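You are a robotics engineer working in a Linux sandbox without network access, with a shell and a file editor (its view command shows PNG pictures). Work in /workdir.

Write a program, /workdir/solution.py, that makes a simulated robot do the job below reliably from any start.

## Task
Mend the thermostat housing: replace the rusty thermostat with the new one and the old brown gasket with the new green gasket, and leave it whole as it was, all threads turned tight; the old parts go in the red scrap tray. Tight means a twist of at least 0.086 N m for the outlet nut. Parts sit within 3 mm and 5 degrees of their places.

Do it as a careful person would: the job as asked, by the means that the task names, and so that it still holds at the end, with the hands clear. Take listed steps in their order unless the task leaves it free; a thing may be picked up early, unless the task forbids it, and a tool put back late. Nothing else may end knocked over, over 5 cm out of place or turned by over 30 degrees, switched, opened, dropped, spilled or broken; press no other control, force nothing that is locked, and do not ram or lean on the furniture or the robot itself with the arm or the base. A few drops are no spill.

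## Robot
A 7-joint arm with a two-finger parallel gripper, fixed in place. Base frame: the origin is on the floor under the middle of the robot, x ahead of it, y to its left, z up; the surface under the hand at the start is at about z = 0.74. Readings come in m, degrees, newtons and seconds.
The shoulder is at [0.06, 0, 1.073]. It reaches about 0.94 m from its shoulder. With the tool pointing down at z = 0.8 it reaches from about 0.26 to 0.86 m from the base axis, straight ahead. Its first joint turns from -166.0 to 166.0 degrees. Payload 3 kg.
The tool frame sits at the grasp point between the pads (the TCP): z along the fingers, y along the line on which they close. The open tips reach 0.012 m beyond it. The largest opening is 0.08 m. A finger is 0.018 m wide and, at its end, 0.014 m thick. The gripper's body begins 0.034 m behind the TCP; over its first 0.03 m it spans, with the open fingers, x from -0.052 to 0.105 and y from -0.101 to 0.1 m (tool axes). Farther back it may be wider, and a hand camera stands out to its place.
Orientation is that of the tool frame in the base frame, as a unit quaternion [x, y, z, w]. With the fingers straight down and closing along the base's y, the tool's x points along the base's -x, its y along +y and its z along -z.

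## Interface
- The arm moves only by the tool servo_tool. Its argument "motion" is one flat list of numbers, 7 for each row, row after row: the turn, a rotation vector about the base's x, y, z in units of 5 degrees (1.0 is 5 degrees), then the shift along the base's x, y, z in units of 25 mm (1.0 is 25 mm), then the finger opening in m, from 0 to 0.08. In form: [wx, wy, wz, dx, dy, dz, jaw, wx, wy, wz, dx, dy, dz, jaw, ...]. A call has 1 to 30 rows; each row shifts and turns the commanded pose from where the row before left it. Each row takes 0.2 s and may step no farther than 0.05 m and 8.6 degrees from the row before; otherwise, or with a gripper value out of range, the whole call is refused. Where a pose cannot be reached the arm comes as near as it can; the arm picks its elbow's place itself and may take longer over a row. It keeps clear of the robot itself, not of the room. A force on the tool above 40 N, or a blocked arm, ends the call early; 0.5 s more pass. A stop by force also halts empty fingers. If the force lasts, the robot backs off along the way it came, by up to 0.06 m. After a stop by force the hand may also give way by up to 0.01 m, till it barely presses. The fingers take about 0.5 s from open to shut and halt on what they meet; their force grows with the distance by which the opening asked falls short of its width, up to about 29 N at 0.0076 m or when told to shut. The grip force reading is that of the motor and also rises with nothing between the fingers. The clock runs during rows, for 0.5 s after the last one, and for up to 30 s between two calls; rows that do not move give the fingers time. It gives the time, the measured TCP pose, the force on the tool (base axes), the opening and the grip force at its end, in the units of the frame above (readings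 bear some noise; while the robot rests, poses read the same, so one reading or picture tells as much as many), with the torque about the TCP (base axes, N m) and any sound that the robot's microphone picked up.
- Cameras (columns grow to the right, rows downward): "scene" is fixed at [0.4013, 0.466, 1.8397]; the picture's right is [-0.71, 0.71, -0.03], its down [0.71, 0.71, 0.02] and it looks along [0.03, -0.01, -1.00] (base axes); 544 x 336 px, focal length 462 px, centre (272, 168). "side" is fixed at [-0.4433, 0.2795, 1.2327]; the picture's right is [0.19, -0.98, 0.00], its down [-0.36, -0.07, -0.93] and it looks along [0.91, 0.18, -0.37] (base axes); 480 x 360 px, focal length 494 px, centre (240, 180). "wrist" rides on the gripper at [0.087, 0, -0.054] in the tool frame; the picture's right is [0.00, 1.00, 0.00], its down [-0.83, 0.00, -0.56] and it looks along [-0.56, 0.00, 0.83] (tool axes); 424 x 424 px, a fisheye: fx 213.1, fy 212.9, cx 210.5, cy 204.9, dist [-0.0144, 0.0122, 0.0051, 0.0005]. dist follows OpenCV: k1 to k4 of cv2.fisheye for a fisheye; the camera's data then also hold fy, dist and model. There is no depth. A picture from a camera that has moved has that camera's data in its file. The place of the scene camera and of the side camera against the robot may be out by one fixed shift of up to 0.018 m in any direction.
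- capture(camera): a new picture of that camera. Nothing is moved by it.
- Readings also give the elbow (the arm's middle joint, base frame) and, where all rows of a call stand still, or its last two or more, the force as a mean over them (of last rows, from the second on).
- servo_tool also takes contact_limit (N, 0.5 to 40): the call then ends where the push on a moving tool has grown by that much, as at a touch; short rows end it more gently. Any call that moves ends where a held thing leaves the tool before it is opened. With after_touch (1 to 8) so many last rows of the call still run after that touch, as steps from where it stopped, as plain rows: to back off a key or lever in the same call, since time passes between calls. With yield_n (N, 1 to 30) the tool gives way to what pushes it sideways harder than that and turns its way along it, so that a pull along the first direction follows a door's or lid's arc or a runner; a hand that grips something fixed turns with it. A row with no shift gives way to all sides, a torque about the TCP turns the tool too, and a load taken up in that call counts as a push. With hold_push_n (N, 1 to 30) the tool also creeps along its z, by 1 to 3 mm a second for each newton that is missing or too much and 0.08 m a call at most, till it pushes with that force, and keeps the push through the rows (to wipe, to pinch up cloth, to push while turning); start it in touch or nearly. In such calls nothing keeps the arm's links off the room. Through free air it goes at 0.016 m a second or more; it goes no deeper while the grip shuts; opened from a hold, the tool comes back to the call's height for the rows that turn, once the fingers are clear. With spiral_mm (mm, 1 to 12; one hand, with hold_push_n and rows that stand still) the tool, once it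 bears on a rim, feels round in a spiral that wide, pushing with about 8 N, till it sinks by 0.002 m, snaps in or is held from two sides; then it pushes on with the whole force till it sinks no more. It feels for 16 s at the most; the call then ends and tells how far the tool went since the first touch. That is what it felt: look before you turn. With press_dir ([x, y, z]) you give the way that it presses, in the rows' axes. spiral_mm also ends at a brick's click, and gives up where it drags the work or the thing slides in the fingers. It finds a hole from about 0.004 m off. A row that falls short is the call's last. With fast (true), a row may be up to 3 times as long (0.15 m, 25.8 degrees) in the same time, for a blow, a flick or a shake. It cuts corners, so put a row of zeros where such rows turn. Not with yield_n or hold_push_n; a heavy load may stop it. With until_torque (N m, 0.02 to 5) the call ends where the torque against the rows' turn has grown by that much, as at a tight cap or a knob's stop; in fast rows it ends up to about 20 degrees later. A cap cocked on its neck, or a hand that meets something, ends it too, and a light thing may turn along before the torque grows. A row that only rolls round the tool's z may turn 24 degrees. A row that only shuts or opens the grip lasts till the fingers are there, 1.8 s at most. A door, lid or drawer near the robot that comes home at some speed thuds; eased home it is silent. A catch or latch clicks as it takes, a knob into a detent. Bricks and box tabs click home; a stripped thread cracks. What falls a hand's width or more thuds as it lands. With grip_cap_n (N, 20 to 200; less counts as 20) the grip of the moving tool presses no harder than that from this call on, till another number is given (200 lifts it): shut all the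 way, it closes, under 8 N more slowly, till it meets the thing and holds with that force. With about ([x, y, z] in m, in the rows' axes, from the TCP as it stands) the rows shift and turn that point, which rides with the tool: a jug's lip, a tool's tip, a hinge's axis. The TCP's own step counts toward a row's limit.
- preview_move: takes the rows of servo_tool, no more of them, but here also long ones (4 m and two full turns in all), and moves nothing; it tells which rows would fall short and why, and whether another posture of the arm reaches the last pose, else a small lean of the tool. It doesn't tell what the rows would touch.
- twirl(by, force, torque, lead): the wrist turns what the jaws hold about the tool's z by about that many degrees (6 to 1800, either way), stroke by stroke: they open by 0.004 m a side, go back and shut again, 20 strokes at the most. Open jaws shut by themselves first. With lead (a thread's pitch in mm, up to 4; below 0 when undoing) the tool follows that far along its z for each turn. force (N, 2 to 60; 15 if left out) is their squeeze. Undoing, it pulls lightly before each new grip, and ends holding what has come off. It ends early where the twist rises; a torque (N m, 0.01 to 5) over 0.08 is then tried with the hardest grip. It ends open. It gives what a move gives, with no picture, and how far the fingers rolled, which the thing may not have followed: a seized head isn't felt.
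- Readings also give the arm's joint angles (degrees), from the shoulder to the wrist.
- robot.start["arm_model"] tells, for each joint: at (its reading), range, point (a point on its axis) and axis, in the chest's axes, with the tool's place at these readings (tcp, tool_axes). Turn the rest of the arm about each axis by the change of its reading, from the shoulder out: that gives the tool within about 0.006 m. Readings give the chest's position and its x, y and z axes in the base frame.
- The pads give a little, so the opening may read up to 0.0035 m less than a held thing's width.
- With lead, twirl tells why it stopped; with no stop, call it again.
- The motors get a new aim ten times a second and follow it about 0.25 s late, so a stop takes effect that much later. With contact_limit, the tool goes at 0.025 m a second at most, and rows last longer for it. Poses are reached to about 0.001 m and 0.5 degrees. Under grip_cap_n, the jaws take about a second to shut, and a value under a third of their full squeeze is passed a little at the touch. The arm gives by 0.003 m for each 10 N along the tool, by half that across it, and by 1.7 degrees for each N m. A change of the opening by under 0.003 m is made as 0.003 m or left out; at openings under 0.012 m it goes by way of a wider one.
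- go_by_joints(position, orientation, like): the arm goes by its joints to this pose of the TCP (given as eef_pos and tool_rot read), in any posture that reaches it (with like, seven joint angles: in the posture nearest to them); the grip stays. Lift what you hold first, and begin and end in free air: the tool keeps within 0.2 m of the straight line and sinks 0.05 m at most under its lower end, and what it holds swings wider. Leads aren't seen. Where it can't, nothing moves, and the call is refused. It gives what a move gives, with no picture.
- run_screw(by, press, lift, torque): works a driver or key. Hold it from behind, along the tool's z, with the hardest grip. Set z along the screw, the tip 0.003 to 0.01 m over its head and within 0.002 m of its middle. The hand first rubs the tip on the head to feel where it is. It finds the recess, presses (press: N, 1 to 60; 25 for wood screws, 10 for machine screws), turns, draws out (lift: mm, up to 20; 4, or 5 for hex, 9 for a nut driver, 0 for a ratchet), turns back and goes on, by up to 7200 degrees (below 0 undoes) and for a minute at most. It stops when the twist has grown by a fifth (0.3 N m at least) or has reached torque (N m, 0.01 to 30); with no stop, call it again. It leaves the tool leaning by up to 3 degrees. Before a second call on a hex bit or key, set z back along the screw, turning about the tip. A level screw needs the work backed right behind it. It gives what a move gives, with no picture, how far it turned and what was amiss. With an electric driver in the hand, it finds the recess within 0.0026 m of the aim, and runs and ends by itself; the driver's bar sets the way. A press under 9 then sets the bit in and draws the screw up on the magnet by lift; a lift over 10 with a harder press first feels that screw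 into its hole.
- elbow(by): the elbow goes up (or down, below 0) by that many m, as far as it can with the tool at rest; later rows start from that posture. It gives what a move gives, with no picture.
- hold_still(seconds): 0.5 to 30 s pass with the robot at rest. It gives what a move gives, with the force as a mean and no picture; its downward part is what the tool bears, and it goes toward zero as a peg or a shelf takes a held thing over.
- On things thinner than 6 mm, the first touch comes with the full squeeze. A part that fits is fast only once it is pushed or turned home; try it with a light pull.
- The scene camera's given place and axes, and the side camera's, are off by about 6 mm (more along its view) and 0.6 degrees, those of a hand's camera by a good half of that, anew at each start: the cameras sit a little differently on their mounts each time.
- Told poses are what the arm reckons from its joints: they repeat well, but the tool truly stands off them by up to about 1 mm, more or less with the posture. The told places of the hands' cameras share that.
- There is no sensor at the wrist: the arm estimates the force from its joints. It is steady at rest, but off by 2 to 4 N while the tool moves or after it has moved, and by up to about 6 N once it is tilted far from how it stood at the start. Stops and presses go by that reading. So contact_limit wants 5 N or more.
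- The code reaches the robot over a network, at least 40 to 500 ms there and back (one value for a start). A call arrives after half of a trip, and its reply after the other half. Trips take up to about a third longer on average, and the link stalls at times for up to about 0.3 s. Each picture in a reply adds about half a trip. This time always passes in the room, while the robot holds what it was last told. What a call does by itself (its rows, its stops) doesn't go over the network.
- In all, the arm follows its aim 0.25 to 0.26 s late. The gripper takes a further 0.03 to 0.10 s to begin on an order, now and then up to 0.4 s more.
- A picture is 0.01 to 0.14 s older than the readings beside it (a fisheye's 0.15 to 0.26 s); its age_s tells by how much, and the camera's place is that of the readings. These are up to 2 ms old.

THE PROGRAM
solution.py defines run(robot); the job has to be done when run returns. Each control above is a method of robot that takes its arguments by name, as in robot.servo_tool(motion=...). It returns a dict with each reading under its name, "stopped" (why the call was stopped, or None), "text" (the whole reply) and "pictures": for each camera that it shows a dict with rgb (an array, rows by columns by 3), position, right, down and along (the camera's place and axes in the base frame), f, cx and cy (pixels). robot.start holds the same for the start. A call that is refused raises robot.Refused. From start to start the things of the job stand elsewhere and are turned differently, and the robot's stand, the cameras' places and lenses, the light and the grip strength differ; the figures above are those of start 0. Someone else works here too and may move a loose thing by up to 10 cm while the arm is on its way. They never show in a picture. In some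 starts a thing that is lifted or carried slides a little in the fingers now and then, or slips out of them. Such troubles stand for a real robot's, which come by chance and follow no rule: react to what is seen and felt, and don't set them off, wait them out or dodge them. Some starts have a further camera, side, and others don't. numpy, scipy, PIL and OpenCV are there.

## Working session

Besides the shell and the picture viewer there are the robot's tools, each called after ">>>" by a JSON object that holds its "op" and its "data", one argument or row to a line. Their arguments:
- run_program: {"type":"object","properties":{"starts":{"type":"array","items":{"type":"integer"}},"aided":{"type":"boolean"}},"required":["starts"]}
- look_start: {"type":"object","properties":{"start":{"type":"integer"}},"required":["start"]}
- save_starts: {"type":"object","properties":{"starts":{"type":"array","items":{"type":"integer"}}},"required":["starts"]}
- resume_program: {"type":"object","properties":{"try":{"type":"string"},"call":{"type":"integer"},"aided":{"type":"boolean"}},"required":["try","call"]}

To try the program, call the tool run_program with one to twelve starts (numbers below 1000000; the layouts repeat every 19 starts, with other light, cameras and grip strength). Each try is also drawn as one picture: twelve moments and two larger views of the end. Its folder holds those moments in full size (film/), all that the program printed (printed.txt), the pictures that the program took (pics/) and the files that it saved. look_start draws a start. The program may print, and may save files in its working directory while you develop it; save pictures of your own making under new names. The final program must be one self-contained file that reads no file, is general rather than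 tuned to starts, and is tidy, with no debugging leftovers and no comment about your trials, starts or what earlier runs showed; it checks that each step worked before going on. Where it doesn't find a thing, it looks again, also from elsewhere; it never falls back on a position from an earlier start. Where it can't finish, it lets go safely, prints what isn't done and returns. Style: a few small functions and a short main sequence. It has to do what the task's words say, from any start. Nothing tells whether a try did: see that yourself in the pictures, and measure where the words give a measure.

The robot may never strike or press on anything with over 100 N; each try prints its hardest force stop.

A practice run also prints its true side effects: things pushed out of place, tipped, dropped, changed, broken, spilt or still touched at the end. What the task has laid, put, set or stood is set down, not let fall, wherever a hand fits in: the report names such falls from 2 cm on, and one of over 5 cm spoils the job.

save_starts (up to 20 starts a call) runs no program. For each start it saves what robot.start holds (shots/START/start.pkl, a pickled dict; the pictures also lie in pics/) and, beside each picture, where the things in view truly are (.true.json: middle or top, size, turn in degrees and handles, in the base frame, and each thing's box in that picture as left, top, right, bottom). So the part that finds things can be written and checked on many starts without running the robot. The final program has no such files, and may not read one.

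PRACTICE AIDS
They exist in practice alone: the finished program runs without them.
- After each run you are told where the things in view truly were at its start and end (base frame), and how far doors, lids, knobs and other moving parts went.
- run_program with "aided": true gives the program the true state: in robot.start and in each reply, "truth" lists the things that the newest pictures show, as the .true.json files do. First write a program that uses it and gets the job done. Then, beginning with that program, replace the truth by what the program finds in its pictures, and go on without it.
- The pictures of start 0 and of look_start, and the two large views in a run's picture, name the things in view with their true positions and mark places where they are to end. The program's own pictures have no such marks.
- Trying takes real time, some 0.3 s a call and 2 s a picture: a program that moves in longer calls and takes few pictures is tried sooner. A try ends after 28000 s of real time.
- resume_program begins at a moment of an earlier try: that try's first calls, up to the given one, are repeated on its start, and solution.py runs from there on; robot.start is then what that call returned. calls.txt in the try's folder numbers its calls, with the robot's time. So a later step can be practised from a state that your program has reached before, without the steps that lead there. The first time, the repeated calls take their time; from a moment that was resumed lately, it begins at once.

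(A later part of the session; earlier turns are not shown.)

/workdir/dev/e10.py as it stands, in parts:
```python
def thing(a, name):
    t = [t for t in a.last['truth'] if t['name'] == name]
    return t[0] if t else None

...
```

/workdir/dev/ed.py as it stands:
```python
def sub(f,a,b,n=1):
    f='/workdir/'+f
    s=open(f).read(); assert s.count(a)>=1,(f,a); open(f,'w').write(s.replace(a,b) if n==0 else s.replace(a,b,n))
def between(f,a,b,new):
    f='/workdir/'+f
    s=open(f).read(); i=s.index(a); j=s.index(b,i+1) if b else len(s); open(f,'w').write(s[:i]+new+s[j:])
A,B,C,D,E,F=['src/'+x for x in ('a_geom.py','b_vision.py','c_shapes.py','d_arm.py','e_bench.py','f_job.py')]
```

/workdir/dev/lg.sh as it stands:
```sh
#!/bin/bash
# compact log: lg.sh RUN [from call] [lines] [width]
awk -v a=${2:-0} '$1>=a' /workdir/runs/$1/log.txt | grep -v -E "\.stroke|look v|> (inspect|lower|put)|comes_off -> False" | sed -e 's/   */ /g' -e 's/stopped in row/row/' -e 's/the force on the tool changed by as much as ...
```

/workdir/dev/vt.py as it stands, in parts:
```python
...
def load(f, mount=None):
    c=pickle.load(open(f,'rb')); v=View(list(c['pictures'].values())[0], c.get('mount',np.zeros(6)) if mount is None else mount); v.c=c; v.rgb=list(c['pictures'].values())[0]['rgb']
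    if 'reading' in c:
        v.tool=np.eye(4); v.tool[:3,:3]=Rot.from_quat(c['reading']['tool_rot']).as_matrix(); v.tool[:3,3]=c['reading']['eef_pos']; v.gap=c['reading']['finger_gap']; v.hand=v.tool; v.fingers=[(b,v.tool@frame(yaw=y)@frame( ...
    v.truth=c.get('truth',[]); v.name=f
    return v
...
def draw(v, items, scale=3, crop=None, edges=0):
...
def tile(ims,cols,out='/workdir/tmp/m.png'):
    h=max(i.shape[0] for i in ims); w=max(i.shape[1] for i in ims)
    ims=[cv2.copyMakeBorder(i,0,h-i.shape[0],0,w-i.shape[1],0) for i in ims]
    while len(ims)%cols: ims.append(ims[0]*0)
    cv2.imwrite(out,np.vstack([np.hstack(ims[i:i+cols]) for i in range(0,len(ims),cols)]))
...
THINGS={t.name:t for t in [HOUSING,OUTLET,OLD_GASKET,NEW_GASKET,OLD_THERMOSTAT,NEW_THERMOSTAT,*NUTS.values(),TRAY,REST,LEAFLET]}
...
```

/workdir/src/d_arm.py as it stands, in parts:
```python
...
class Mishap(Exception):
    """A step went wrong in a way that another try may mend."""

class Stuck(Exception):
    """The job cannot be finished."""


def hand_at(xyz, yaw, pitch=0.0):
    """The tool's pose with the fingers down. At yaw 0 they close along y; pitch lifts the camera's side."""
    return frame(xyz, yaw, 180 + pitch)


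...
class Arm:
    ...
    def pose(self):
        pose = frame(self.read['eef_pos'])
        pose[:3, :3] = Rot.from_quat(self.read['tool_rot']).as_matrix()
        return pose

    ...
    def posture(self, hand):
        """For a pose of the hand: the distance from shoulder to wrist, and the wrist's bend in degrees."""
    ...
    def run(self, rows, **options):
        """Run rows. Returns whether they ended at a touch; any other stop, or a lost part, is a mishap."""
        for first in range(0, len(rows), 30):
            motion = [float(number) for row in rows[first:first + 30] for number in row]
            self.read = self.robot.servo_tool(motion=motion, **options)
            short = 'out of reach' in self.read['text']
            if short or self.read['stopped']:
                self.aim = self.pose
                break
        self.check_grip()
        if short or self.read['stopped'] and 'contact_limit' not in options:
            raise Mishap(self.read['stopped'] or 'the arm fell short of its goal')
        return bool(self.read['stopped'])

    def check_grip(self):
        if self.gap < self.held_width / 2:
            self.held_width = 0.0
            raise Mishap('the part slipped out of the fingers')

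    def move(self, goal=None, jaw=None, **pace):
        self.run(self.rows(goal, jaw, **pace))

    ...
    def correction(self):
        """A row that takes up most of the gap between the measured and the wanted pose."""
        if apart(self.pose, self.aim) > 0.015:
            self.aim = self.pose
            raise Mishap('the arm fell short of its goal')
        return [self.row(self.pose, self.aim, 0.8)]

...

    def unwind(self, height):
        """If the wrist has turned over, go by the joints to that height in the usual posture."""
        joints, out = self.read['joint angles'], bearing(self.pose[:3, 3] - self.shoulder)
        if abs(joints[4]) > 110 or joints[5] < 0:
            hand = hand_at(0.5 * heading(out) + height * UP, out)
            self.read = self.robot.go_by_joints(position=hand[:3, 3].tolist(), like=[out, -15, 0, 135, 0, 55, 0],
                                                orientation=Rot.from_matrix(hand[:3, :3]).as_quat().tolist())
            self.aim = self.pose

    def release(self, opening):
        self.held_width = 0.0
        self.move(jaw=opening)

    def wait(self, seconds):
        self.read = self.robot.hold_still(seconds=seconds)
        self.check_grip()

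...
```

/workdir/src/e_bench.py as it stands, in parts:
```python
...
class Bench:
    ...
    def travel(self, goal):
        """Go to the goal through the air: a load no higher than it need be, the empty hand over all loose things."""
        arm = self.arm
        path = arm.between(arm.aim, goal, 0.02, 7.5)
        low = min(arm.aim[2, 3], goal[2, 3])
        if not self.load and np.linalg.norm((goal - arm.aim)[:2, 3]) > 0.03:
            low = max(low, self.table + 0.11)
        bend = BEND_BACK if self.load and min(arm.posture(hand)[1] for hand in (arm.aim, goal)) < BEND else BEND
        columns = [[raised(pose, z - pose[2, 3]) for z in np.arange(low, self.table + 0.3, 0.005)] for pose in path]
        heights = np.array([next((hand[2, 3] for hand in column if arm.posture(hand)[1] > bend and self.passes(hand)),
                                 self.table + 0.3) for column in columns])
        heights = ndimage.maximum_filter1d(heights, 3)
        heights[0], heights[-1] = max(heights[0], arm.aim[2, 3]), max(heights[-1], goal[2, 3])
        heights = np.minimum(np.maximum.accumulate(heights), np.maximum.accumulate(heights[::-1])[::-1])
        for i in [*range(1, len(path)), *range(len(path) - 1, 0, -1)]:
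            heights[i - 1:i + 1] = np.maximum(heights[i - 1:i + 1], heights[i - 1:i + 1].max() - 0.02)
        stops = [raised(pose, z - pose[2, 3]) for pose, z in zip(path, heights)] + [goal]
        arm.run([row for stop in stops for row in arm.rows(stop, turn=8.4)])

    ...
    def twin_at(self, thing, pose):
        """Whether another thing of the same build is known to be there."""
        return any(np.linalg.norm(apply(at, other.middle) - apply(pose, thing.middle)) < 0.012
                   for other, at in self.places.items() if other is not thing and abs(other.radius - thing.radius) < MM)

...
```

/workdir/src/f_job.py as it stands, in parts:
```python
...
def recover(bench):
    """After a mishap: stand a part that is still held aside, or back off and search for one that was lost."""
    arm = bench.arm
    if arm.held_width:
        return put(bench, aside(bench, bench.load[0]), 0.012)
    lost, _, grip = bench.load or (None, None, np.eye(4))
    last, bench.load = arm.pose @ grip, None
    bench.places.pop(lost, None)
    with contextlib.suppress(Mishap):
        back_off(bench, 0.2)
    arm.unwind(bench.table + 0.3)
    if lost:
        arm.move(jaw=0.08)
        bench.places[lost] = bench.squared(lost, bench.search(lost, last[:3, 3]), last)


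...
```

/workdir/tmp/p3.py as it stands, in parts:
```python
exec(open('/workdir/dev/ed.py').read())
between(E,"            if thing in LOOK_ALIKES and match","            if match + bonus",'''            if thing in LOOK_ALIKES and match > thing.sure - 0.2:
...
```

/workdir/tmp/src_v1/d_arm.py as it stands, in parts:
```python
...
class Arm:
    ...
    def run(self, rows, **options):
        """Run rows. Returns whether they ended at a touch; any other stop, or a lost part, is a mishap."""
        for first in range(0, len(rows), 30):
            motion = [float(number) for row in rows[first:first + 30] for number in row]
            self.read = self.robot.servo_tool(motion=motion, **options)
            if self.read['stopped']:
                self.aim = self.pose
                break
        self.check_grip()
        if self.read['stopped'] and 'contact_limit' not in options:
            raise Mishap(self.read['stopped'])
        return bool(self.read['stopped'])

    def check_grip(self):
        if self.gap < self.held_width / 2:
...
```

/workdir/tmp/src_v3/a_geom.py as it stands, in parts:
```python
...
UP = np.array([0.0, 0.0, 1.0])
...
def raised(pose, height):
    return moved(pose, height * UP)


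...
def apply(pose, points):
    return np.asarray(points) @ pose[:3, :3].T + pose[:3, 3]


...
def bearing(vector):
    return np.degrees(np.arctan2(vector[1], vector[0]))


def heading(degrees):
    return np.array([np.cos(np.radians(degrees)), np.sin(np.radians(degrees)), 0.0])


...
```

```bash
cd /workdir; python - <<'E'
exec(open('dev/ed.py').read())
sub(D,'''class Stuck(Exception):''','''class FellShort(Mishap):
    def __init__(self):
        super().__init__('the arm fell short of its goal')


class Stuck(Exception):''')
sub(D,'''        if short or self.read['stopped'] and 'contact_limit' not in options:
            raise Mishap(self.read['stopped'] or 'the arm fell short of its goal')
''','''        if self.read['stopped'] and 'contact_limit' not in options:
            raise Mishap(self.read['stopped'])
        if short:
            raise FellShort
''')
sub(D,'''            raise Mishap('the arm fell short of its goal')
        return [self.row''','''            raise FellShort
        return [self.row''')
between(D,'    def unwind(','    def release(','''    def unwind(self, height):
        """If the elbow or the wrist has turned over, rise to that height and go by the joints into the usual posture."""
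        joints, out = self.read['joint angles'], bearing(self.pose[:3, 3] - self.shoulder)
        if abs(joints[2]) < 85 and abs(joints[4]) < 110 and joints[5] > 0:
            return
        for _ in range(20):
            with contextlib.suppress(FellShort):
                self.move(raised(self.aim, height - self.aim[2, 3]), step=0.02)
            if self.pose[2, 3] > height - 0.03:
                hand = hand_at(0.5 * heading(out) + height * UP, out)
                self.read = self.robot.go_by_joints(position=hand[:3, 3].tolist(), like=[out, -15, 0, 135, 0, 55, 0],
                                                    orientation=Rot.from_matrix(hand[:3, :3]).as_quat().tolist())
                self.aim = self.pose
                return self.check_grip()

''')
sub(E,'''        arm = self.arm
        path = arm.between(''','''        arm = self.arm
        arm.unwind(self.table + 0.36)
        path = arm.between(''')
sub(F,'''    arm.unwind(bench.table + 0.3)
''','')
sub(E,'''np.linalg.norm(apply(at, other.middle) - apply(pose, thing.middle)) < 0.012''','''np.linalg.norm((apply(at, other.middle) - apply(pose, thing.middle))[:2]) < 0.012''')
E
for s in 24 29 30; do echo == $s; dev/lg.sh 024_start$s $(grep DROP runs/024_start$s/log.txt | tail -1 | awk '{print $1}') 24 250; done
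```

```text
== 24
 492 946.1 DROP 8 <443.6 534.8 915.3 y-65.9 t165.1>
 492 946.1 ! lower Mishap dropped on purpose
 492 946.1 ! put Mishap dropped on purpose
 492 946.1 ! fit Mishap dropped on purpose
 492 946.1 > recover 
 495 949.9 > search new_thermostat [0.4442 0.5331 0.8635]
 501 960.3 = sightings new_thermostat [v63 v64] -> [[0.3351 <411.1 551.1 780.3 y136.9 t2.2>] [0.3275 <253.2 711.4 741.3 y32.7 t1.7>] [0.3032 <255.6 700.9 748.2 y13.4 t0.9>] [0.2699 <232.4 698.0 755.0 y136.2 t61.4>] ..43] (9.1s)
 510 988.9 = sightings new_thermostat [v65 v66 v67] -> [[0.3348 <409.1 548.9 782.2 y136.1 t1.9>] [0.2637 <519.3 402.3 749.1 y54.8 t70.3>] [0.2296 <419.8 497.4 747.0 y-45.0 t62.1>] [0.227 <513.5 371.1 740.0 y150.2 t1.0>] ..62] (15.1s)
 520 1025.2 = sightings new_thermostat [v68 v69 v70] -> [[0.3552 <409.9 549.5 780.0 y134.8 t3.6>] [0.2886 <666.5 413.5 757.2 y-57.6 t65.0>] [0.2573 <244.2 441.1 748.5 y119.0 t55.7>] [0.2569 <548.3 583.1 747.9 y149.6 t59.8>] ..64] (15.4s)
 526 1051.0 = sightings new_thermostat [v71 v72] <409.9 549.5 780.0 y134.8 t3.6> 0.06 -> [[0.3229 <410.0 550.2 780.6 y135.3 t2.6>] [0.2918 <410.0 550.3 780.6 y133.7 t2.4>]] (0.2s)
 526 1051.0 = sightings new_thermostat [v72] <409.9 549.5 780.0 y134.8 t3.6> 0.2 -> [[0.4106 <409.6 547.7 783.1 y135.1 t2.7>] [0.3644 <409.7 549.1 782.1 y133.2 t0.4>] [0.2718 <508.7 401.8 749.7 y-28.3 t60.9>] [0.2646 <481.5 423.0 781.6 y68.6 t60.7>] 
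 532 1062.3 = sightings new_thermostat [v73 v74] <409.6 547.7 783.1 y135.1 t2.7> 0.06 -> [[0.3468 <410.5 550.5 780.5 y132.3 t3.1>] [0.3173 <410.5 550.5 780.5 y131.8 t3.0>]] (0.2s)
 532 1062.3 = sightings new_thermostat [v74] <409.6 547.7 783.1 y135.1 t2.7> 0.2 -> [[0.3945 <437.5 473.8 780.7 y-46.3 t60.9>] [0.3631 <408.7 552.0 782.4 y132.2 t0.8>] [0.2803 <244.3 441.2 749.5 y124.8 t60.9>] [0.2006 <345.8 574.9 739.5 y143.8 t0.1>]
 541 1081.5 = sightings new_thermostat [v75 v76 v77] -> [[0.4718 <139.4 747.2 749.6 y145.5 t73.4>] [0.3882 <600.4 615.9 750.7 y-49.2 t64.8>] [0.3667 <410.3 549.3 780.9 y134.4 t1.6>] [0.3089 <569.2 559.4 749.8 y73.2 t66.6>] ..96] (21.5s)
 547 1114.5 = sightings new_thermostat [v78 v79] <139.4 747.2 749.6 y145.5 t73.4> 0.06 -> [[0.1062 <132.5 748.2 781.0 y115.7 t54.9>] [0.1011 <124.0 730.7 782.8 y-171.0 t3.0>] [0.05115 <146.3 753.1 775.4 y-45.5 t1.9>] [0.03566 <141.7 784.8 802.6 y-20.
 547 1114.5 = sightings new_thermostat [v79] <139.4 747.2 749.6 y145.5 t73.4> 0.2 -> [[0.2331 <136.6 746.2 749.6 y148.2 t73.6>] [0.1599 <240.9 718.9 755.8 y-169.1 t61.1>] [0.1411 <238.6 678.8 749.6 y170.6 t60.9>] [0.1284 <132.2 748.6 784.0 y113.6 t60
 553 1131.8 = sightings new_thermostat [v80 v81] <600.4 615.9 750.7 y-49.2 t64.8> 0.06 -> [[0.3791 <414.6 550.6 780.9 y137.5 t4.2>] [0.2194 <598.1 613.3 750.3 y-45.2 t55.7>]] (0.2s)
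 553 1131.8 = sightings new_thermostat [v81] <600.4 615.9 750.7 y-49.2 t64.8> 0.2 -> [[0.3456 <468.7 610.7 749.7 y-167.0 t61.1>] [0.2608 <413.6 550.8 779.6 y136.5 t0.2>] [0.2409 <486.3 552.2 762.0 y65.7 t61.1>] [0.2253 <477.5 553.0 749.7 y-48.1 t61.1
 559 1143.1 = sightings new_thermostat [v82 v83] <410.3 549.3 780.9 y134.4 t1.6> 0.06 -> [[0.3532 <410.9 550.4 780.5 y135.4 t0.8>] [0.326 <410.8 550.5 780.5 y137.2 t1.0>]] (0.1s)
 559 1143.1 = sightings new_thermostat [v83] <410.3 549.3 780.9 y134.4 t1.6> 0.2 -> [[0.4366 <410.7 547.6 783.0 y129.1 t1.6>] [0.3741 <410.5 549.3 781.4 y134.3 t0.2>] [0.2703 <267.2 454.0 739.5 y147.2 t0.2>] [0.2609 <472.4 444.8 749.6 y-46.3 t61.4>] 
 565 1154.2 = sightings new_thermostat [v84 v85] <410.7 547.6 783.0 y129.1 t1.6> 0.06 -> [[0.3637 <410.5 550.1 780.5 y126.5 t2.1>] [0.3285 <410.5 550.1 780.5 y135.2 t2.0>]] (0.1s)
 565 1154.2 = sightings new_thermostat [v85] <410.7 547.6 783.0 y129.1 t1.6> 0.2 -> [[0.4494 <406.9 550.0 784.0 y128.6 t1.7>] [0.3622 <408.4 550.4 782.3 y136.1 t0.8>] [0.3279 <498.6 380.1 749.6 y79.6 t60.8>] [0.3071 <434.1 460.0 780.3 y65.7 t60.7>] .
 571 1166.0 = sightings new_thermostat [v86 v87] <406.9 550.0 784.0 y128.6 t1.7> 0.06 -> [[0.3598 <410.4 550.3 780.6 y128.7 t2.4>] [0.3241 <410.6 550.4 780.6 y139.2 t2.7>]] (0.1s)
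 571 1166.0 = sightings new_thermostat [v87] <406.9 550.0 784.0 y128.6 t1.7> 0.2 -> [[0.4415 <410.5 546.5 784.6 y124.2 t2.2>] [0.3658 <410.2 549.6 781.5 y135.1 t0.3>] [0.2656 <466.4 439.4 749.6 y-46.3 t61.4>] [0.2652 <266.5 454.2 739.5 y-122.1 t0.3>]
== 29
 344 691.0 DROP 3 <360.7 539.8 878.1 y-25.5 t179.5>
 344 691.0 ! lower Mishap dropped on purpose
 344 691.0 ! put Mishap dropped on purpose
 344 691.0 ! scrap Mishap dropped on purpose
 344 691.0 > recover 
 347 695.1 > search old_gasket [0.3845 0.5897 0.862]
 353 705.9 = sightings old_gasket [v36 v37] -> [[0.2229 <445.6 517.0 806.2 y55.3 t1.1>] [0.2089 <444.7 558.4 837.6 y107.3 t175.4>] [0.1907 <416.7 508.9 804.8 y87.9 t4.4>] [0.1752 <444.1 546.2 817.3 y-176.8 t2.4>] ..18] (5.5s)
 362 730.5 = sightings old_gasket [v38 v39 v40] -> [[0.2976 <537.7 366.0 746.1 y17.6 t1.1>] [0.2749 <537.3 363.2 764.3 y17.0 t170.0>] [0.262 <426.8 522.8 811.3 y-110.7 t4.2>] [0.2552 <536.4 362.4 766.1 y-161.9 t2.3>] ..56] (12.4s)
 372 763.6 = sightings old_gasket [v41 v42 v43] -> [[0.2872 <400.7 562.9 832.5 y75.7 t159.6>] [0.2766 <409.1 564.5 808.6 y70.4 t2.6>] [0.2627 <428.5 560.7 839.5 y156.8 t168.9>] [0.2561 <550.1 370.6 765.7 y93.6 t172.8>] ..41] (9.0s)
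 381 788.5 = sightings old_gasket [v44 v45 v46] -> [[0.3175 <438.3 506.9 836.1 y-106.1 t176.0>] [0.3142 <532.7 350.5 769.2 y-161.0 t177.1>] [0.3083 <458.4 535.7 806.2 y-21.1 t5.8>] [0.2948 <532.7 351.0 766.4 y16.8 t2.7>] ..56] (12.3s)
 387 814.2 = sightings old_gasket [v47 v48] <438.3 506.9 836.1 y-106.1 t176.0> 0.06 -> [[0.194 <447.2 516.6 807.3 y46.1 t2.8>] [0.1855 <410.7 499.3 836.1 y-104.0 t167.7>] [0.1821 <465.1 527.8 837.1 y-103.6 t168.0>] [0.1806 <437.5 506.6 837.3 y-105.5 
 387 814.2 = sightings old_gasket [v48] <438.3 506.9 836.1 y-106.1 t176.0> 0.2 -> [[0.2656 <448.5 516.9 810.1 y46.7 t0.7>] [0.2389 <559.1 401.9 798.9 y118.0 t170.4>] [0.2348 <558.2 368.7 766.8 y20.1 t170.3>] [0.2304 <553.7 376.3 772.3 y-79.7 t0.1>] .
 393 829.8 = sightings old_gasket [v49 v50] <532.7 350.5 769.2 y-161.0 t177.1> 0.06 -> [[0.2424 <447.6 517.6 810.7 y42.1 t2.2>] [0.1284 <533.5 352.3 769.5 y-160.0 t174.0>] [0.1243 <529.8 357.0 762.9 y107.2 t176.0>] [0.1056 <513.3 387.4 766.7 y58.3 t1
 393 829.8 = sightings old_gasket [v50] <532.7 350.5 769.2 y-161.0 t177.1> 0.2 -> [[0.2796 <447.9 516.4 810.4 y42.4 t1.0>] [0.1253 <534.0 353.3 768.9 y-160.1 t177.0>] [0.09033 <552.9 346.4 740.3 y-43.3 t0.0>] [0.09017 <532.2 351.5 766.8 y106.7 t170.6
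 399 846.5 = sightings old_gasket [v51 v52] <458.4 535.7 806.2 y-21.1 t5.8> 0.06 -> [[0.289 <446.2 515.8 805.5 y44.6 t3.1>] [0.2247 <455.2 534.9 809.0 y-21.1 t10.6>] [0.2188 <424.1 512.4 835.0 y-108.1 t169.4>] [0.171 <432.4 501.1 837.7 y-101.9 t167.9
 399 846.5 = sightings old_gasket [v52] <458.4 535.7 806.2 y-21.1 t5.8> 0.2 -> [[0.265 <425.2 512.0 838.5 y-107.5 t170.9>] [0.2631 <523.9 361.2 766.9 y161.7 t170.7>] [0.2385 <432.0 502.3 767.0 y78.0 t170.5>] [0.2375 <431.6 496.2 740.3 y72.7 t0.0>] ..
 399 846.5 ! search Stuck the old gasket was not found
 399 846.5 ! recover Stuck the old gasket was not found
 399 846.5 > withdraw 
 401 852.4 end
== 30
 290 510.2 DROP 3 <393.9 474.7 919.9 y-118.7 t179.6>
 290 510.2 ! lower Mishap dropped on purpose
 290 510.2 ! put Mishap dropped on purpose
 290 510.2 ! take_off_outlet Mishap dropped on purpose
 290 510.2 > recover 
 293 513.2 > search water_outlet [0.3934 0.4744 0.8634]
 299 520.9 = sightings water_outlet [v25 v26] -> [[0.7264 <361.8 423.9 776.6 y28.2 t106.0>] [0.7061 <361.8 423.9 776.6 y28.3 t105.9>] [0.4276 <494.4 463.6 777.4 y-96.1 t112.4>] [0.2397 <440.0 553.6 740.4 y72.3 t1.7>] ..32] (8.8s)
 305 538.8 = sightings water_outlet [v27 v28] <361.8 423.9 776.6 y28.2 t106.0> 0.06 -> [[0.4963 <362.0 424.1 776.9 y28.6 t106.3>] [0.4663 <362.0 424.1 776.9 y28.6 t106.3>] [0.1371 <395.1 424.5 776.6 y-128.8 t101.8>] [0.1238 <385.7 386.2 740.9 y49.8 t
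 305 538.8 = sightings water_outlet [v28] <361.8 423.9 776.6 y28.2 t106.0> 0.2 -> [[0.6321 <361.7 423.8 776.3 y28.8 t106.2>] [0.6041 <361.9 423.9 776.7 y28.2 t106.2>] [0.3809 <423.0 467.0 777.1 y-74.9 t105.5>] [0.2347 <386.3 385.9 740.5 y49.7 t0.6>] 
 311 549.6 = sightings water_outlet [v29 v30] <361.7 423.8 776.3 y28.8 t106.2> 0.06 -> [[0.4382 <361.8 424.0 776.8 y28.2 t106.1>] [0.1375 <416.6 480.3 736.4 y63.8 t3.5>] [0.1161 <394.2 417.9 777.0 y-137.5 t100.3>] [0.116 <424.0 509.9 777.1 y168.1 t10
 311 549.6 = sightings water_outlet [v30] <361.7 423.8 776.3 y28.8 t106.2> 0.2 -> [[0.4266 <362.1 424.2 776.3 y28.6 t105.8>] [0.2358 <393.2 427.5 813.0 y-163.9 t0.2>] [0.222 <418.7 513.1 777.0 y-173.3 t106.5>] [0.1285 <363.1 427.8 740.1 y73.9 t1.2>] 
 317 562.5 = sightings water_outlet [v31 v32] <494.4 463.6 777.4 y-96.1 t112.4> 0.06 -> [[0.2179 <497.3 463.6 775.6 y-104.5 t108.5>] [0.1135 <422.5 457.2 799.4 y51.9 t1.6>] [0.08062 <434.6 403.6 836.0 y-123.7 t106.8>] [0.02905 <441.4 516.7 812.6 y45.
 317 562.5 = sightings water_outlet [v32] <494.4 463.6 777.4 y-96.1 t112.4> 0.2 -> [[0.7669 <361.7 424.1 776.4 y28.6 t106.2>] [0.1997 <356.3 401.7 739.9 y66.6 t0.3>] [0.1917 <456.4 591.3 746.7 y-75.0 t0.9>] [0.1726 <463.6 560.6 784.3 y-101.9 t105.4>]
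 323 575.1 = sightings water_outlet [v33 v34] <361.7 424.1 776.4 y28.6 t106.2> 0.06 -> [[0.5084 <362.1 424.0 776.7 y29.4 t106.2>] [0.2178 <419.1 465.0 778.0 y-72.6 t102.2>] [0.1435 <414.4 471.8 780.5 y14.3 t95.5>] [0.14 <395.0 421.2 778.5 y-122.0 t10
 323 575.1 = sightings water_outlet [v34] <361.7 424.1 776.4 y28.6 t106.2> 0.2 -> [[0.4172 <362.0 424.0 776.5 y28.6 t105.9>] [0.1911 <421.1 466.5 777.4 y-82.2 t106.0>] [0.1408 <363.7 424.7 739.3 y-163.7 t0.7>] [0.1305 <364.2 429.1 739.9 y72.5 t1.4>] 
 332 594.7 = sightings water_outlet [v35 v36 v37] -> [[0.6878 <361.4 423.7 776.5 y28.4 t105.8>] [0.6843 <361.4 423.7 776.5 y28.0 t105.8>] [0.684 <361.4 423.7 776.5 y28.0 t105.8>] [0.4031 <445.1 527.0 781.3 y-178.0 t98.5>] ..42] (11.0s)
 338 616.7 = sightings water_outlet [v38 v39] <361.4 423.7 776.5 y28.4 t105.8> 0.06 -> [[0.4218 <362.0 423.9 777.2 y28.8 t106.4>] [0.1578 <426.9 498.9 776.9 y175.6 t110.4>] [0.132 <410.0 470.8 739.2 y61.0 t2.9>] [0.107 <378.3 386.7 776.5 y32.8 t103.8
 338 616.7 = sightings water_outlet [v39] <361.4 423.7 776.5 y28.4 t105.8> 0.2 -> [[0.4637 <361.6 423.8 776.4 y28.8 t105.9>] [0.1321 <379.7 386.3 776.8 y30.3 t106.0>] [0.1207 <503.0 451.4 820.3 y-27.3 t105.9>] [0.1028 <414.5 524.6 739.8 y124.7 t0.2>]
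 344 627.5 = sightings water_outlet [v40 v41] <361.6 423.8 776.4 y28.8 t105.9> 0.06 -> [[0.4315 <361.9 423.9 776.8 y29.0 t106.3>] [0.2503 <420.1 465.6 776.9 y-66.6 t100.4>] [0.1146 <378.7 386.8 776.5 y20.3 t111.5>] [0.1119 <394.6 418.2 776.2 y-138.0 
 344 627.5 = sightings water_outlet [v41] <361.6 423.8 776.4 y28.8 t105.9> 0.2 -> [[0.405 <362.1 424.3 776.3 y29.1 t106.0>] [0.1994 <420.2 466.7 777.1 y-79.3 t106.0>] [0.1385 <361.9 426.9 740.2 y74.5 t1.1>] [0.136 <362.0 426.9 740.2 y74.6 t1.0>] ..6]
 350 643.2 = sightings water_outlet [v42 v43] <445.1 527.0 781.3 y-178.0 t98.5> 0.06 -> [[0.3118 <448.8 529.7 776.9 y152.0 t96.5>] [0.195 <460.4 562.6 778.2 y60.9 t106.8>] [0.1939 <496.2 569.0 826.7 y115.6 t98.2>] [0.1875 <481.4 558.7 794.1 y-123.1 t
 350 643.2 = sightings water_outlet [v43] <445.1 527.0 781.3 y-178.0 t98.5> 0.2 -> [[0.3758 <462.0 559.0 777.5 y63.9 t105.8>] [0.2513 <482.6 559.2 793.6 y-124.2 t1.2>] [0.205 <500.3 566.1 830.8 y100.2 t104.9>] [0.193 <449.1 529.8 781.5 y-176.7 t98.3>
 360 665.3 = sightings water_outlet [v44 v45 v46] -> [[0.8517 <361.7 423.0 774.3 y28.3 t106.1>] [0.8517 <361.7 423.1 774.3 y28.3 t106.1>] [0.8517 <361.7 423.1 774.3 y28.3 t106.1>] [0.3593 <358.5 398.2 740.3 y59.9 t4.0>] ..42] (11.2s)
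 366 686.5 = sightings water_outlet [v47 v48] <361.7 423.0 774.3 y28.3 t106.1> 0.06 -> [[0.4713 <362.2 424.1 776.9 y29.2 t106.3>] [0.1474 <400.0 391.7 741.7 y115.2 t1.0>] [0.1438 <395.8 422.6 776.7 y-125.8 t104.2>] [0.1293 <362.6 424.7 743.0 y73.6 t0
```

```bash
cd /workdir; python - <<'E'
exec(open('dev/vt.py').read())
ims=[]
for r,ns in (('024_start24',(63,75,80)),('024_start29',(36,37,47)),('024_start30',(25,27,28))):
    for n in ns:
        v=load(f'runs/{r}/v{n}.pkl'); ims.append(cv2.resize(v.rgb.astype(np.uint8)[...,::-1],None,fx=1.4,fy=1.4))
    print([(t['name'],{k:x for k,x in t.items() if k not in('name','box')}) for t in v.truth][:12] if 0 else '')
tile(ims,3)
E
```

```text
(no output)
```

View /workdir/tmp/m.png

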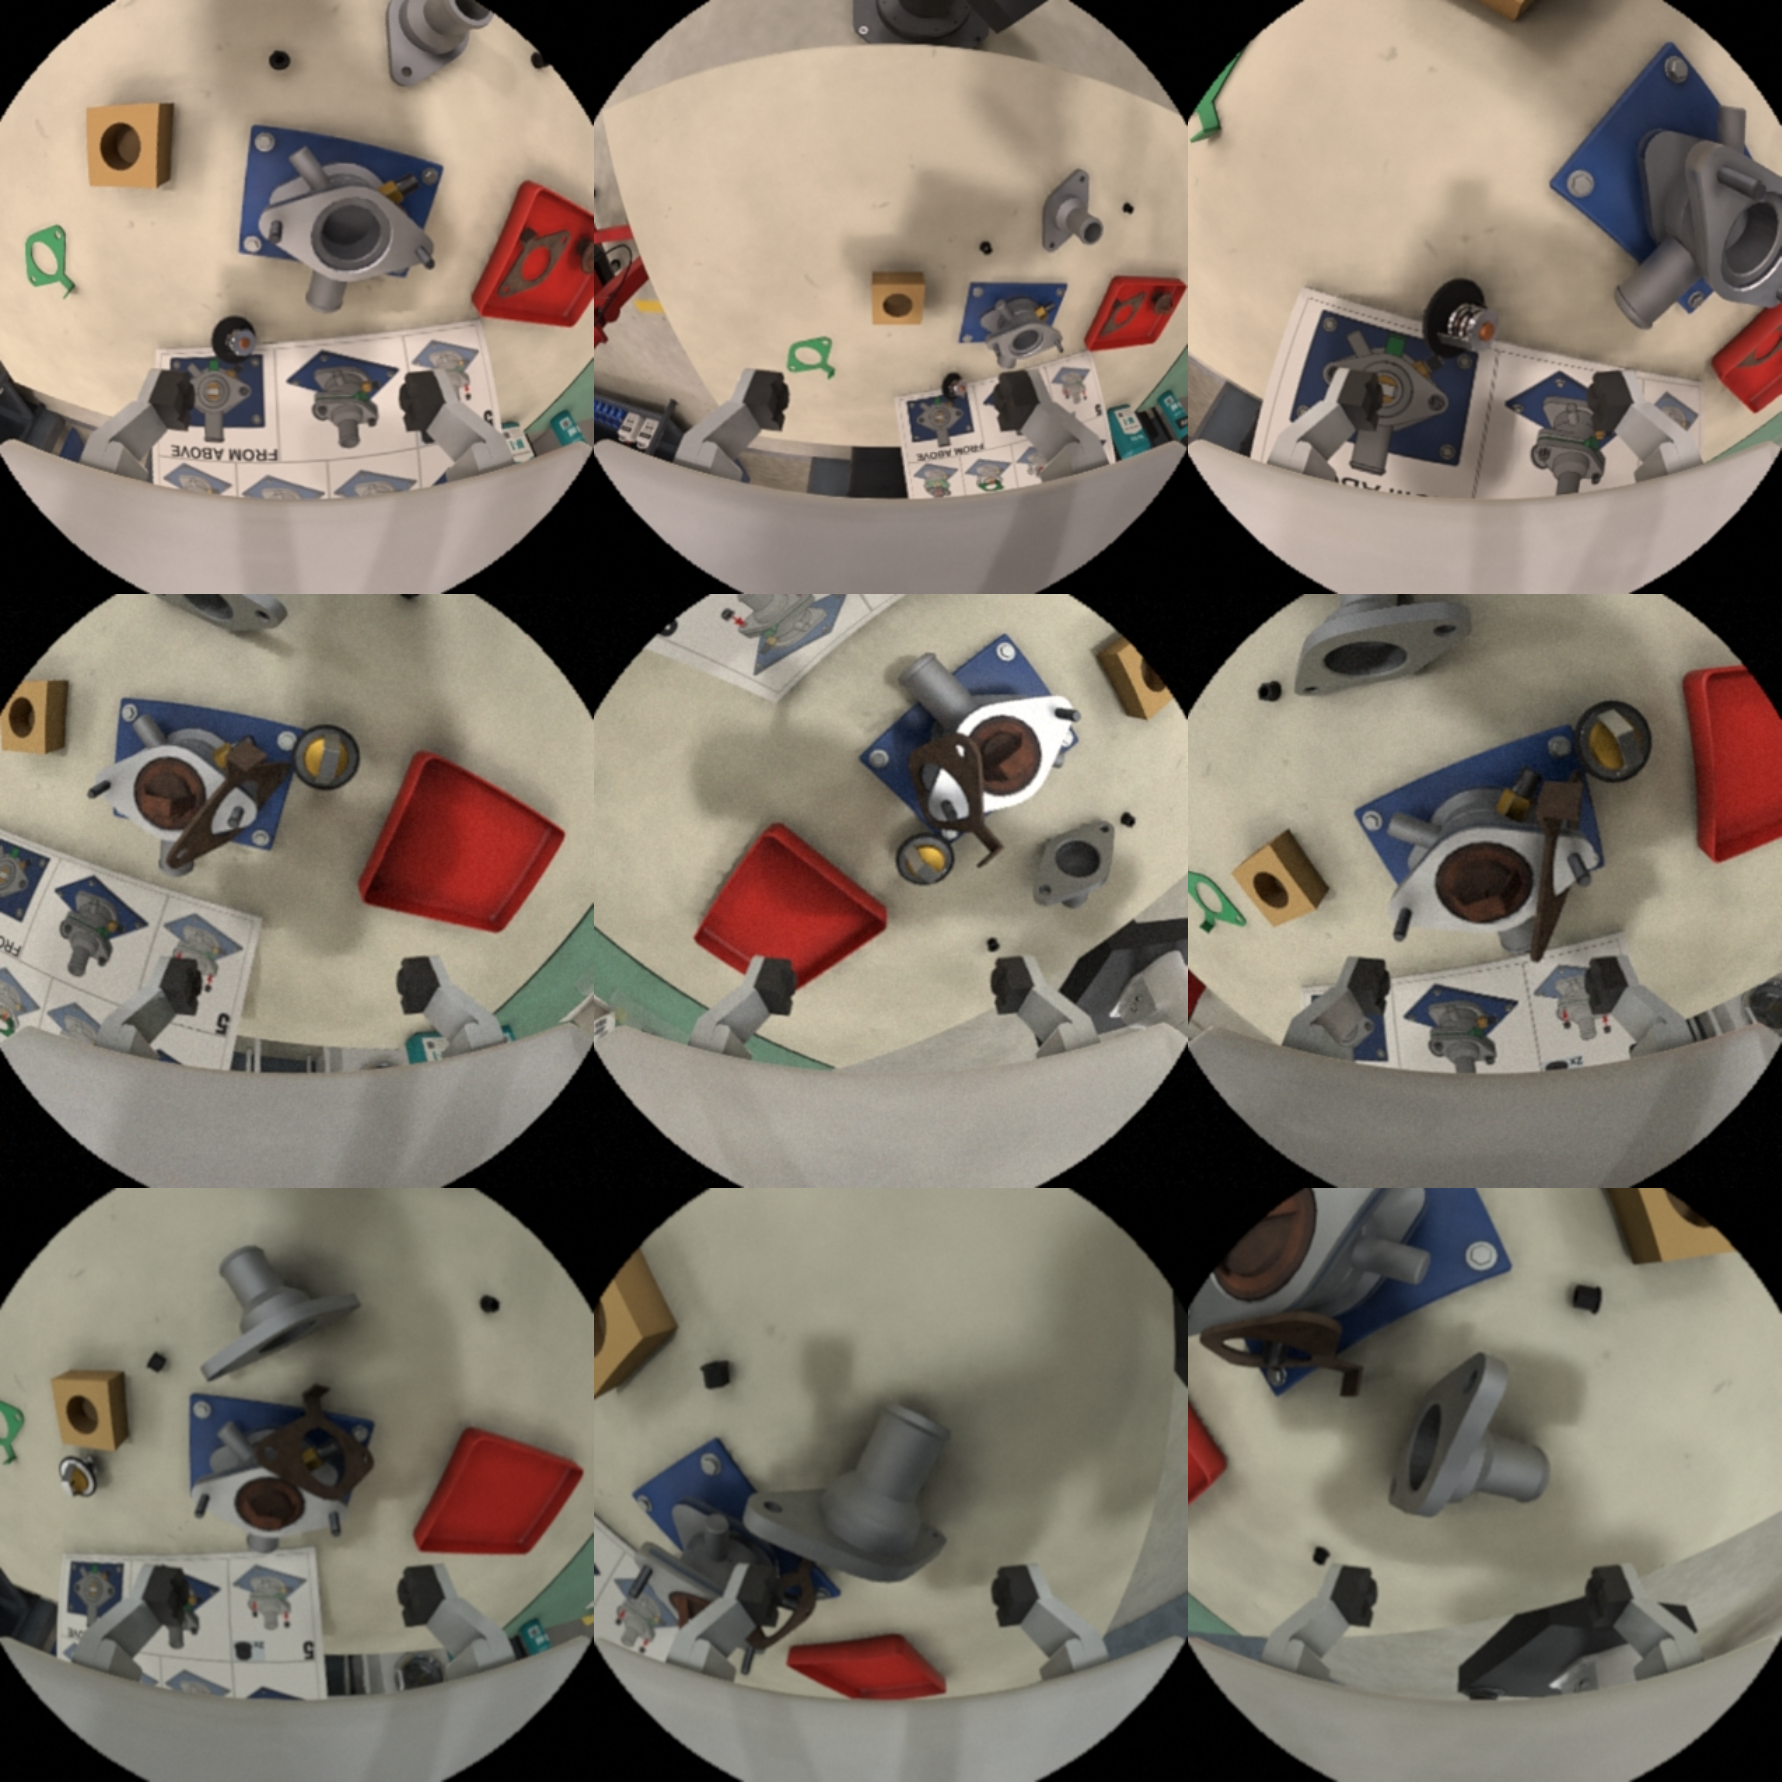

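```bash
cd /workdir; ls runs | sed 's/_start.*//' | uniq -c | tr '\n' ' '; echo; for f in runs/*/log.txt; do awk -v f=$f '/held thing left/{s=$0} /slipped out/{if(!p){p=1; w=$4}} /> search/{if(p){n=split(f,a,"/"); print a[2], $1, w, $5,$6,$7,$8; p=0}}' $f; done | column -t
```

```text
      1 002       1 003       1 004       3 005       2 006       1 007       1 008       1 009       1 010      12 011       6 012       4 013       4 014      12 015      12 016       1 018       1 019       1 020       1 021       1 022       1 023      12 024 bash: column: command not found
```

```bash
cd /workdir; for s in 26 27; do echo == $s; dev/lg.sh 024_start$s $(grep DROP runs/024_start$s/log.txt | tail -1 | awk '{print $1}') 30 200; done
```

```text
== 26
 667 1137.8 DROP 1 <401.9 310.8 786.1 y-113.9 t165.2>
 667 1137.8 ! lower Mishap dropped on purpose
 667 1137.8 ! start_thread Mishap dropped on purpose
 667 1137.8 ! fit_nut Mishap dropped on purpose
 667 1137.8 > recover 
 670 1142.3 > search left_nut [0.4017 0.3107 0.7685]
 676 1151.0 = sightings left_nut [v94 v95] -> [[0.9144 <381.4 340.6 737.6 y0.1 t0.4>] [0.9003 <381.4 340.5 737.6 y36.6 t0.2>] [0.8329 <381.3 340.2 745.6 y-166.9 t178.9>] [0.8289 <381.2 340.3 745.3 y-1
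 682 1160.4 = sightings left_nut [v96 v97] <381.4 340.6 737.6 y0.1 t0.4> 0.06 -> [[0.9615 <381.5 339.9 740.3 y0.5 t0.5>] [0.9316 <381.5 339.9 740.3 y0.5 t0.4>] [0.9218 <381.5 339.9 740.3 y6.6 t0.5>] [
 682 1160.4 = inspect -> <381.5 339.9 740.0 y0.5 t0.0> (0.3s)
 682 1160.4 = search -> <381.5 339.9 740.0 y0.5 t0.0> (1.4s)
 682 1160.4 > fit_nut 1
 689 1169.0 = sightings left_nut [v98 v99] <381.5 339.9 740.0 y120.5 t0.0> 0.06 -> [[0.9743 <381.4 340.0 740.2 y120.4 t0.1>] [0.9443 <381.4 340.0 740.2 y120.4 t0.1>] [0.9443 <381.4 340.0 740.2 y120.4 
 689 1169.0 = inspect -> <381.4 340.0 740.0 y120.4 t0.0> (0.4s)
 689 1169.0 = strokes_up 1 -> None (0.4s)
 689 1169.0 = plan_pick left_nut -> [0.06136 <382.2 341.4 758.0 y-119.6 t165.0> 0.03326] (0.0s)
 689 1169.0 > pick left_nut <382.2 341.4 758.0 y-119.6 t165.0> 
 703 1185.0 in_hand match 0.84 shift [ 0.1 0.2 -0. ] turn [-0. 0. -0.1]
 704 1187.1 > start_thread 1
 707 1193.6 in_hand match 0.85 shift [ 0.1 -0.2 -0.4] turn [ 0.2 0.2 -0. ]
 713 1203.7 stop: row 9: touch aske [0.5788, 0.054, 0.8489] F [-0.7, 0.0, 2.3] gap 0.0122
 713 1203.7 = lower -> 0.000313 (0.6s)
 717 1209.1 = comes_off -> False (0.0s)
 717 1209.1 > run_down 1 36
 837 1384.3 = sightings left_nut [v102 v103] <580.2 51.9 823.0 y-0.1 t0.0> 0.06 -> [[0.8938 <579.7 52.1 823.2 y-3.3 t0.4>] [0.8638 <579.7 52.1 823.2 y-3.3 t0.4>] [0.5765 <576.5 52.9 825.3 y49.0 t2.5>]
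 837 1384.3 = inspect -> <579.7 52.0 823.2 y-3.3 t0.0> (0.9s)
 837 1384.3 = strokes_up 1 -> 0 (0.9s)
 837 1384.3 = fit_nut -> True (2.4s)
 837 1384.3 > fit_nut -1
 844 1394.7 = sightings right_nut [v104 v105] <482.8 -89.0 740.0 y145.2 t0.0> 0.06 -> [[0.9653 <482.8 -88.9 740.0 y149.0 t0.4>] [0.9353 <482.8 -88.9 740.0 y149.0 t0.4>] [0.8965 <482.8 -88.9 740.1 y-16
 844 1394.7 = inspect -> <482.8 -88.9 740.0 y149.0 t0.0> (0.7s)
== 27
 568 956.9 DROP 15 <506.2 -89.4 876.3 y-140.6 t165.2>
 568 956.9 ! lower Mishap dropped on purpose
 568 956.9 ! put Mishap dropped on purpose
 568 956.9 ! fit Mishap dropped on purpose
 568 956.9 > recover 
 571 960.5 > search new_gasket [0.541 -0.1332 0.8579]
 577 969.5 = sightings new_gasket [v77 v78] -> [[0.4865 <524.3 -165.3 766.7 y119.3 t8.4>] [0.4679 <524.7 -166.0 763.5 y119.4 t8.4>] [0.3727 <527.2 -162.7 745.1 y-56.1 t1.5>] [0.254 <536.1 -170.8 737.1
 583 979.2 = sightings new_gasket [v79 v80] <524.3 -165.3 766.7 y119.3 t8.4> 0.06 -> [[0.713 <523.9 -164.6 768.3 y118.8 t28.6>] [0.3517 <526.2 -165.4 756.4 y118.3 t2.7>] [0.3203 <527.9 -163.8 747.3 y-
 583 979.2 = inspect -> <523.9 -164.6 768.3 y118.8 t28.6> (3.3s)
 583 979.2 = search -> <523.9 -164.6 768.3 y118.8 t28.6> (5.2s)
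 583 979.2 > fit new_gasket
 590 993.1 = sightings new_gasket [v81 v82] <523.9 -164.6 768.3 y118.8 t28.6> 0.06 -> [[0.7509 <524.1 -164.9 769.0 y118.6 t28.9>] [0.301 <521.0 -163.3 776.8 y119.3 t5.9>] [0.1474 <534.9 -168.6 760.1 y
 590 993.1 = inspect -> <524.1 -164.9 769.0 y118.6 t28.9> (3.5s)
 590 993.1 = plan_pick new_gasket -> [0.09108 <544.2 -198.8 812.6 y-161.6 t145.2> 0.05564] (0.0s)
 590 993.1 > pick new_gasket <544.2 -198.8 812.6 y-161.6 t145.2> 
 603 1011.0 ! pick Mishap the fingers missed the new gasket
 603 1011.0 ! fit Mishap the fingers missed the new gasket
 603 1011.0 > recover 
 605 1013.7 > fit new_gasket
 612 1025.6 = sightings new_gasket [v83 v84] <524.1 -164.9 769.0 y118.6 t28.9> 0.06 -> [[0.7613 <523.7 -164.6 768.7 y118.8 t28.6>] [0.3064 <520.7 -163.1 776.3 y119.3 t5.8>] [0.1696 <532.6 -167.2 761.1
 612 1025.6 = inspect -> <523.7 -164.6 768.7 y118.8 t28.6> (3.3s)
 612 1025.6 = plan_pick new_gasket -> [0.4569 <544.9 -197.4 812.2 y-162.3 t131.6> 0.2325] (0.2s)
 612 1025.6 > pick new_gasket <544.9 -197.4 812.2 y-162.3 t131.6> 
 625 1043.6 ! pick Mishap the fingers missed the new gasket
 625 1043.6 ! fit Mishap the fingers missed the new gasket
 625 1043.6 > recover 
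 627 1046.3 > fit new_gasket
 634 1058.0 = sightings new_gasket [v85 v86] <523.7 -164.6 768.7 y118.8 t28.6> 0.06 -> [[0.7602 <522.4 -164.2 768.1 y120.6 t28.3>] [0.3015 <519.6 -162.7 776.0 y120.9 t5.3>] [0.1362 <529.4 -171.0 761.4
 634 1058.0 = inspect -> <522.4 -164.2 768.1 y120.6 t28.3> (3.5s)
 634 1058.0 = plan_pick new_gasket -> [0.5409 <544.5 -198.3 811.7 y-176.5 t152.1> 0.3461] (0.1s)
```

```bash
cd /workdir; for f in runs/*/log.txt; do awk -v f=$f '/slipped out/{if(!p){p=1; w=$4}} /> search/{if(p){n=split(f,a,"/"); print a[2], $1, w, $5,$6,$7,$8; p=0}}' $f; done; python - <<'E'
exec(open('dev/vt.py').read())
ims=[]
for r,ns in (('024_start27',(81,82,85)),('024_start26',(38,39,40)),('024_start30',(23,24,26))):
    for n in ns:
        v=load(f'runs/{r}/v{n}.pkl'); g='new gasket' if '27' in r else 'old gasket'
        items=[(THINGS[g].shape,v.c['places'][g])] if g in v.c['places'] and '30' not in r else []
        ims.append(draw(v,items,1.4))
tile(ims,3)
E
```

```text
015_start3 481 lower new_gasket [0.631 0.3807 0.8552]
015_start4 131 lower left_nut [0.3464 0.43 0.8571]
015_start8 400 lower rusty_thermostat [0.573 0.0508 0.9042]
015_start9 534 lower water_outlet [0.3708 0.4212 0.8874]
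016_start16 134 lower left_nut [0.3576 0.4325 0.8802]
016_start21 135 lower left_nut [0.3966 0.4238 0.7851]
016_start21 533 lower water_outlet [0.226 0.6321 0.8514]
016_start21 762 pick right_nut [0.186 0.4946 0.783]
016_start4 524 lower water_outlet [0.2301 0.5341 0.8556]
016_start6 710 lower right_nut [0.3946 0.472 0.9334]
024_start23 532 lower water_outlet [0.3256 0.436 0.8502]
024_start28 844 lower right_nut [0.4724 0.2075 0.7748]
024_start30 244 lower right_nut [0.4788 0.3907 0.8364]
024_start32 483 pick new_gasket [0.6637 0.3111 0.7682]
024_start32 744 lower left_nut [0.301 0.4924 0.7961]
024_start32 992 pick right_nut [0.4383 0.2626 0.7765]
```

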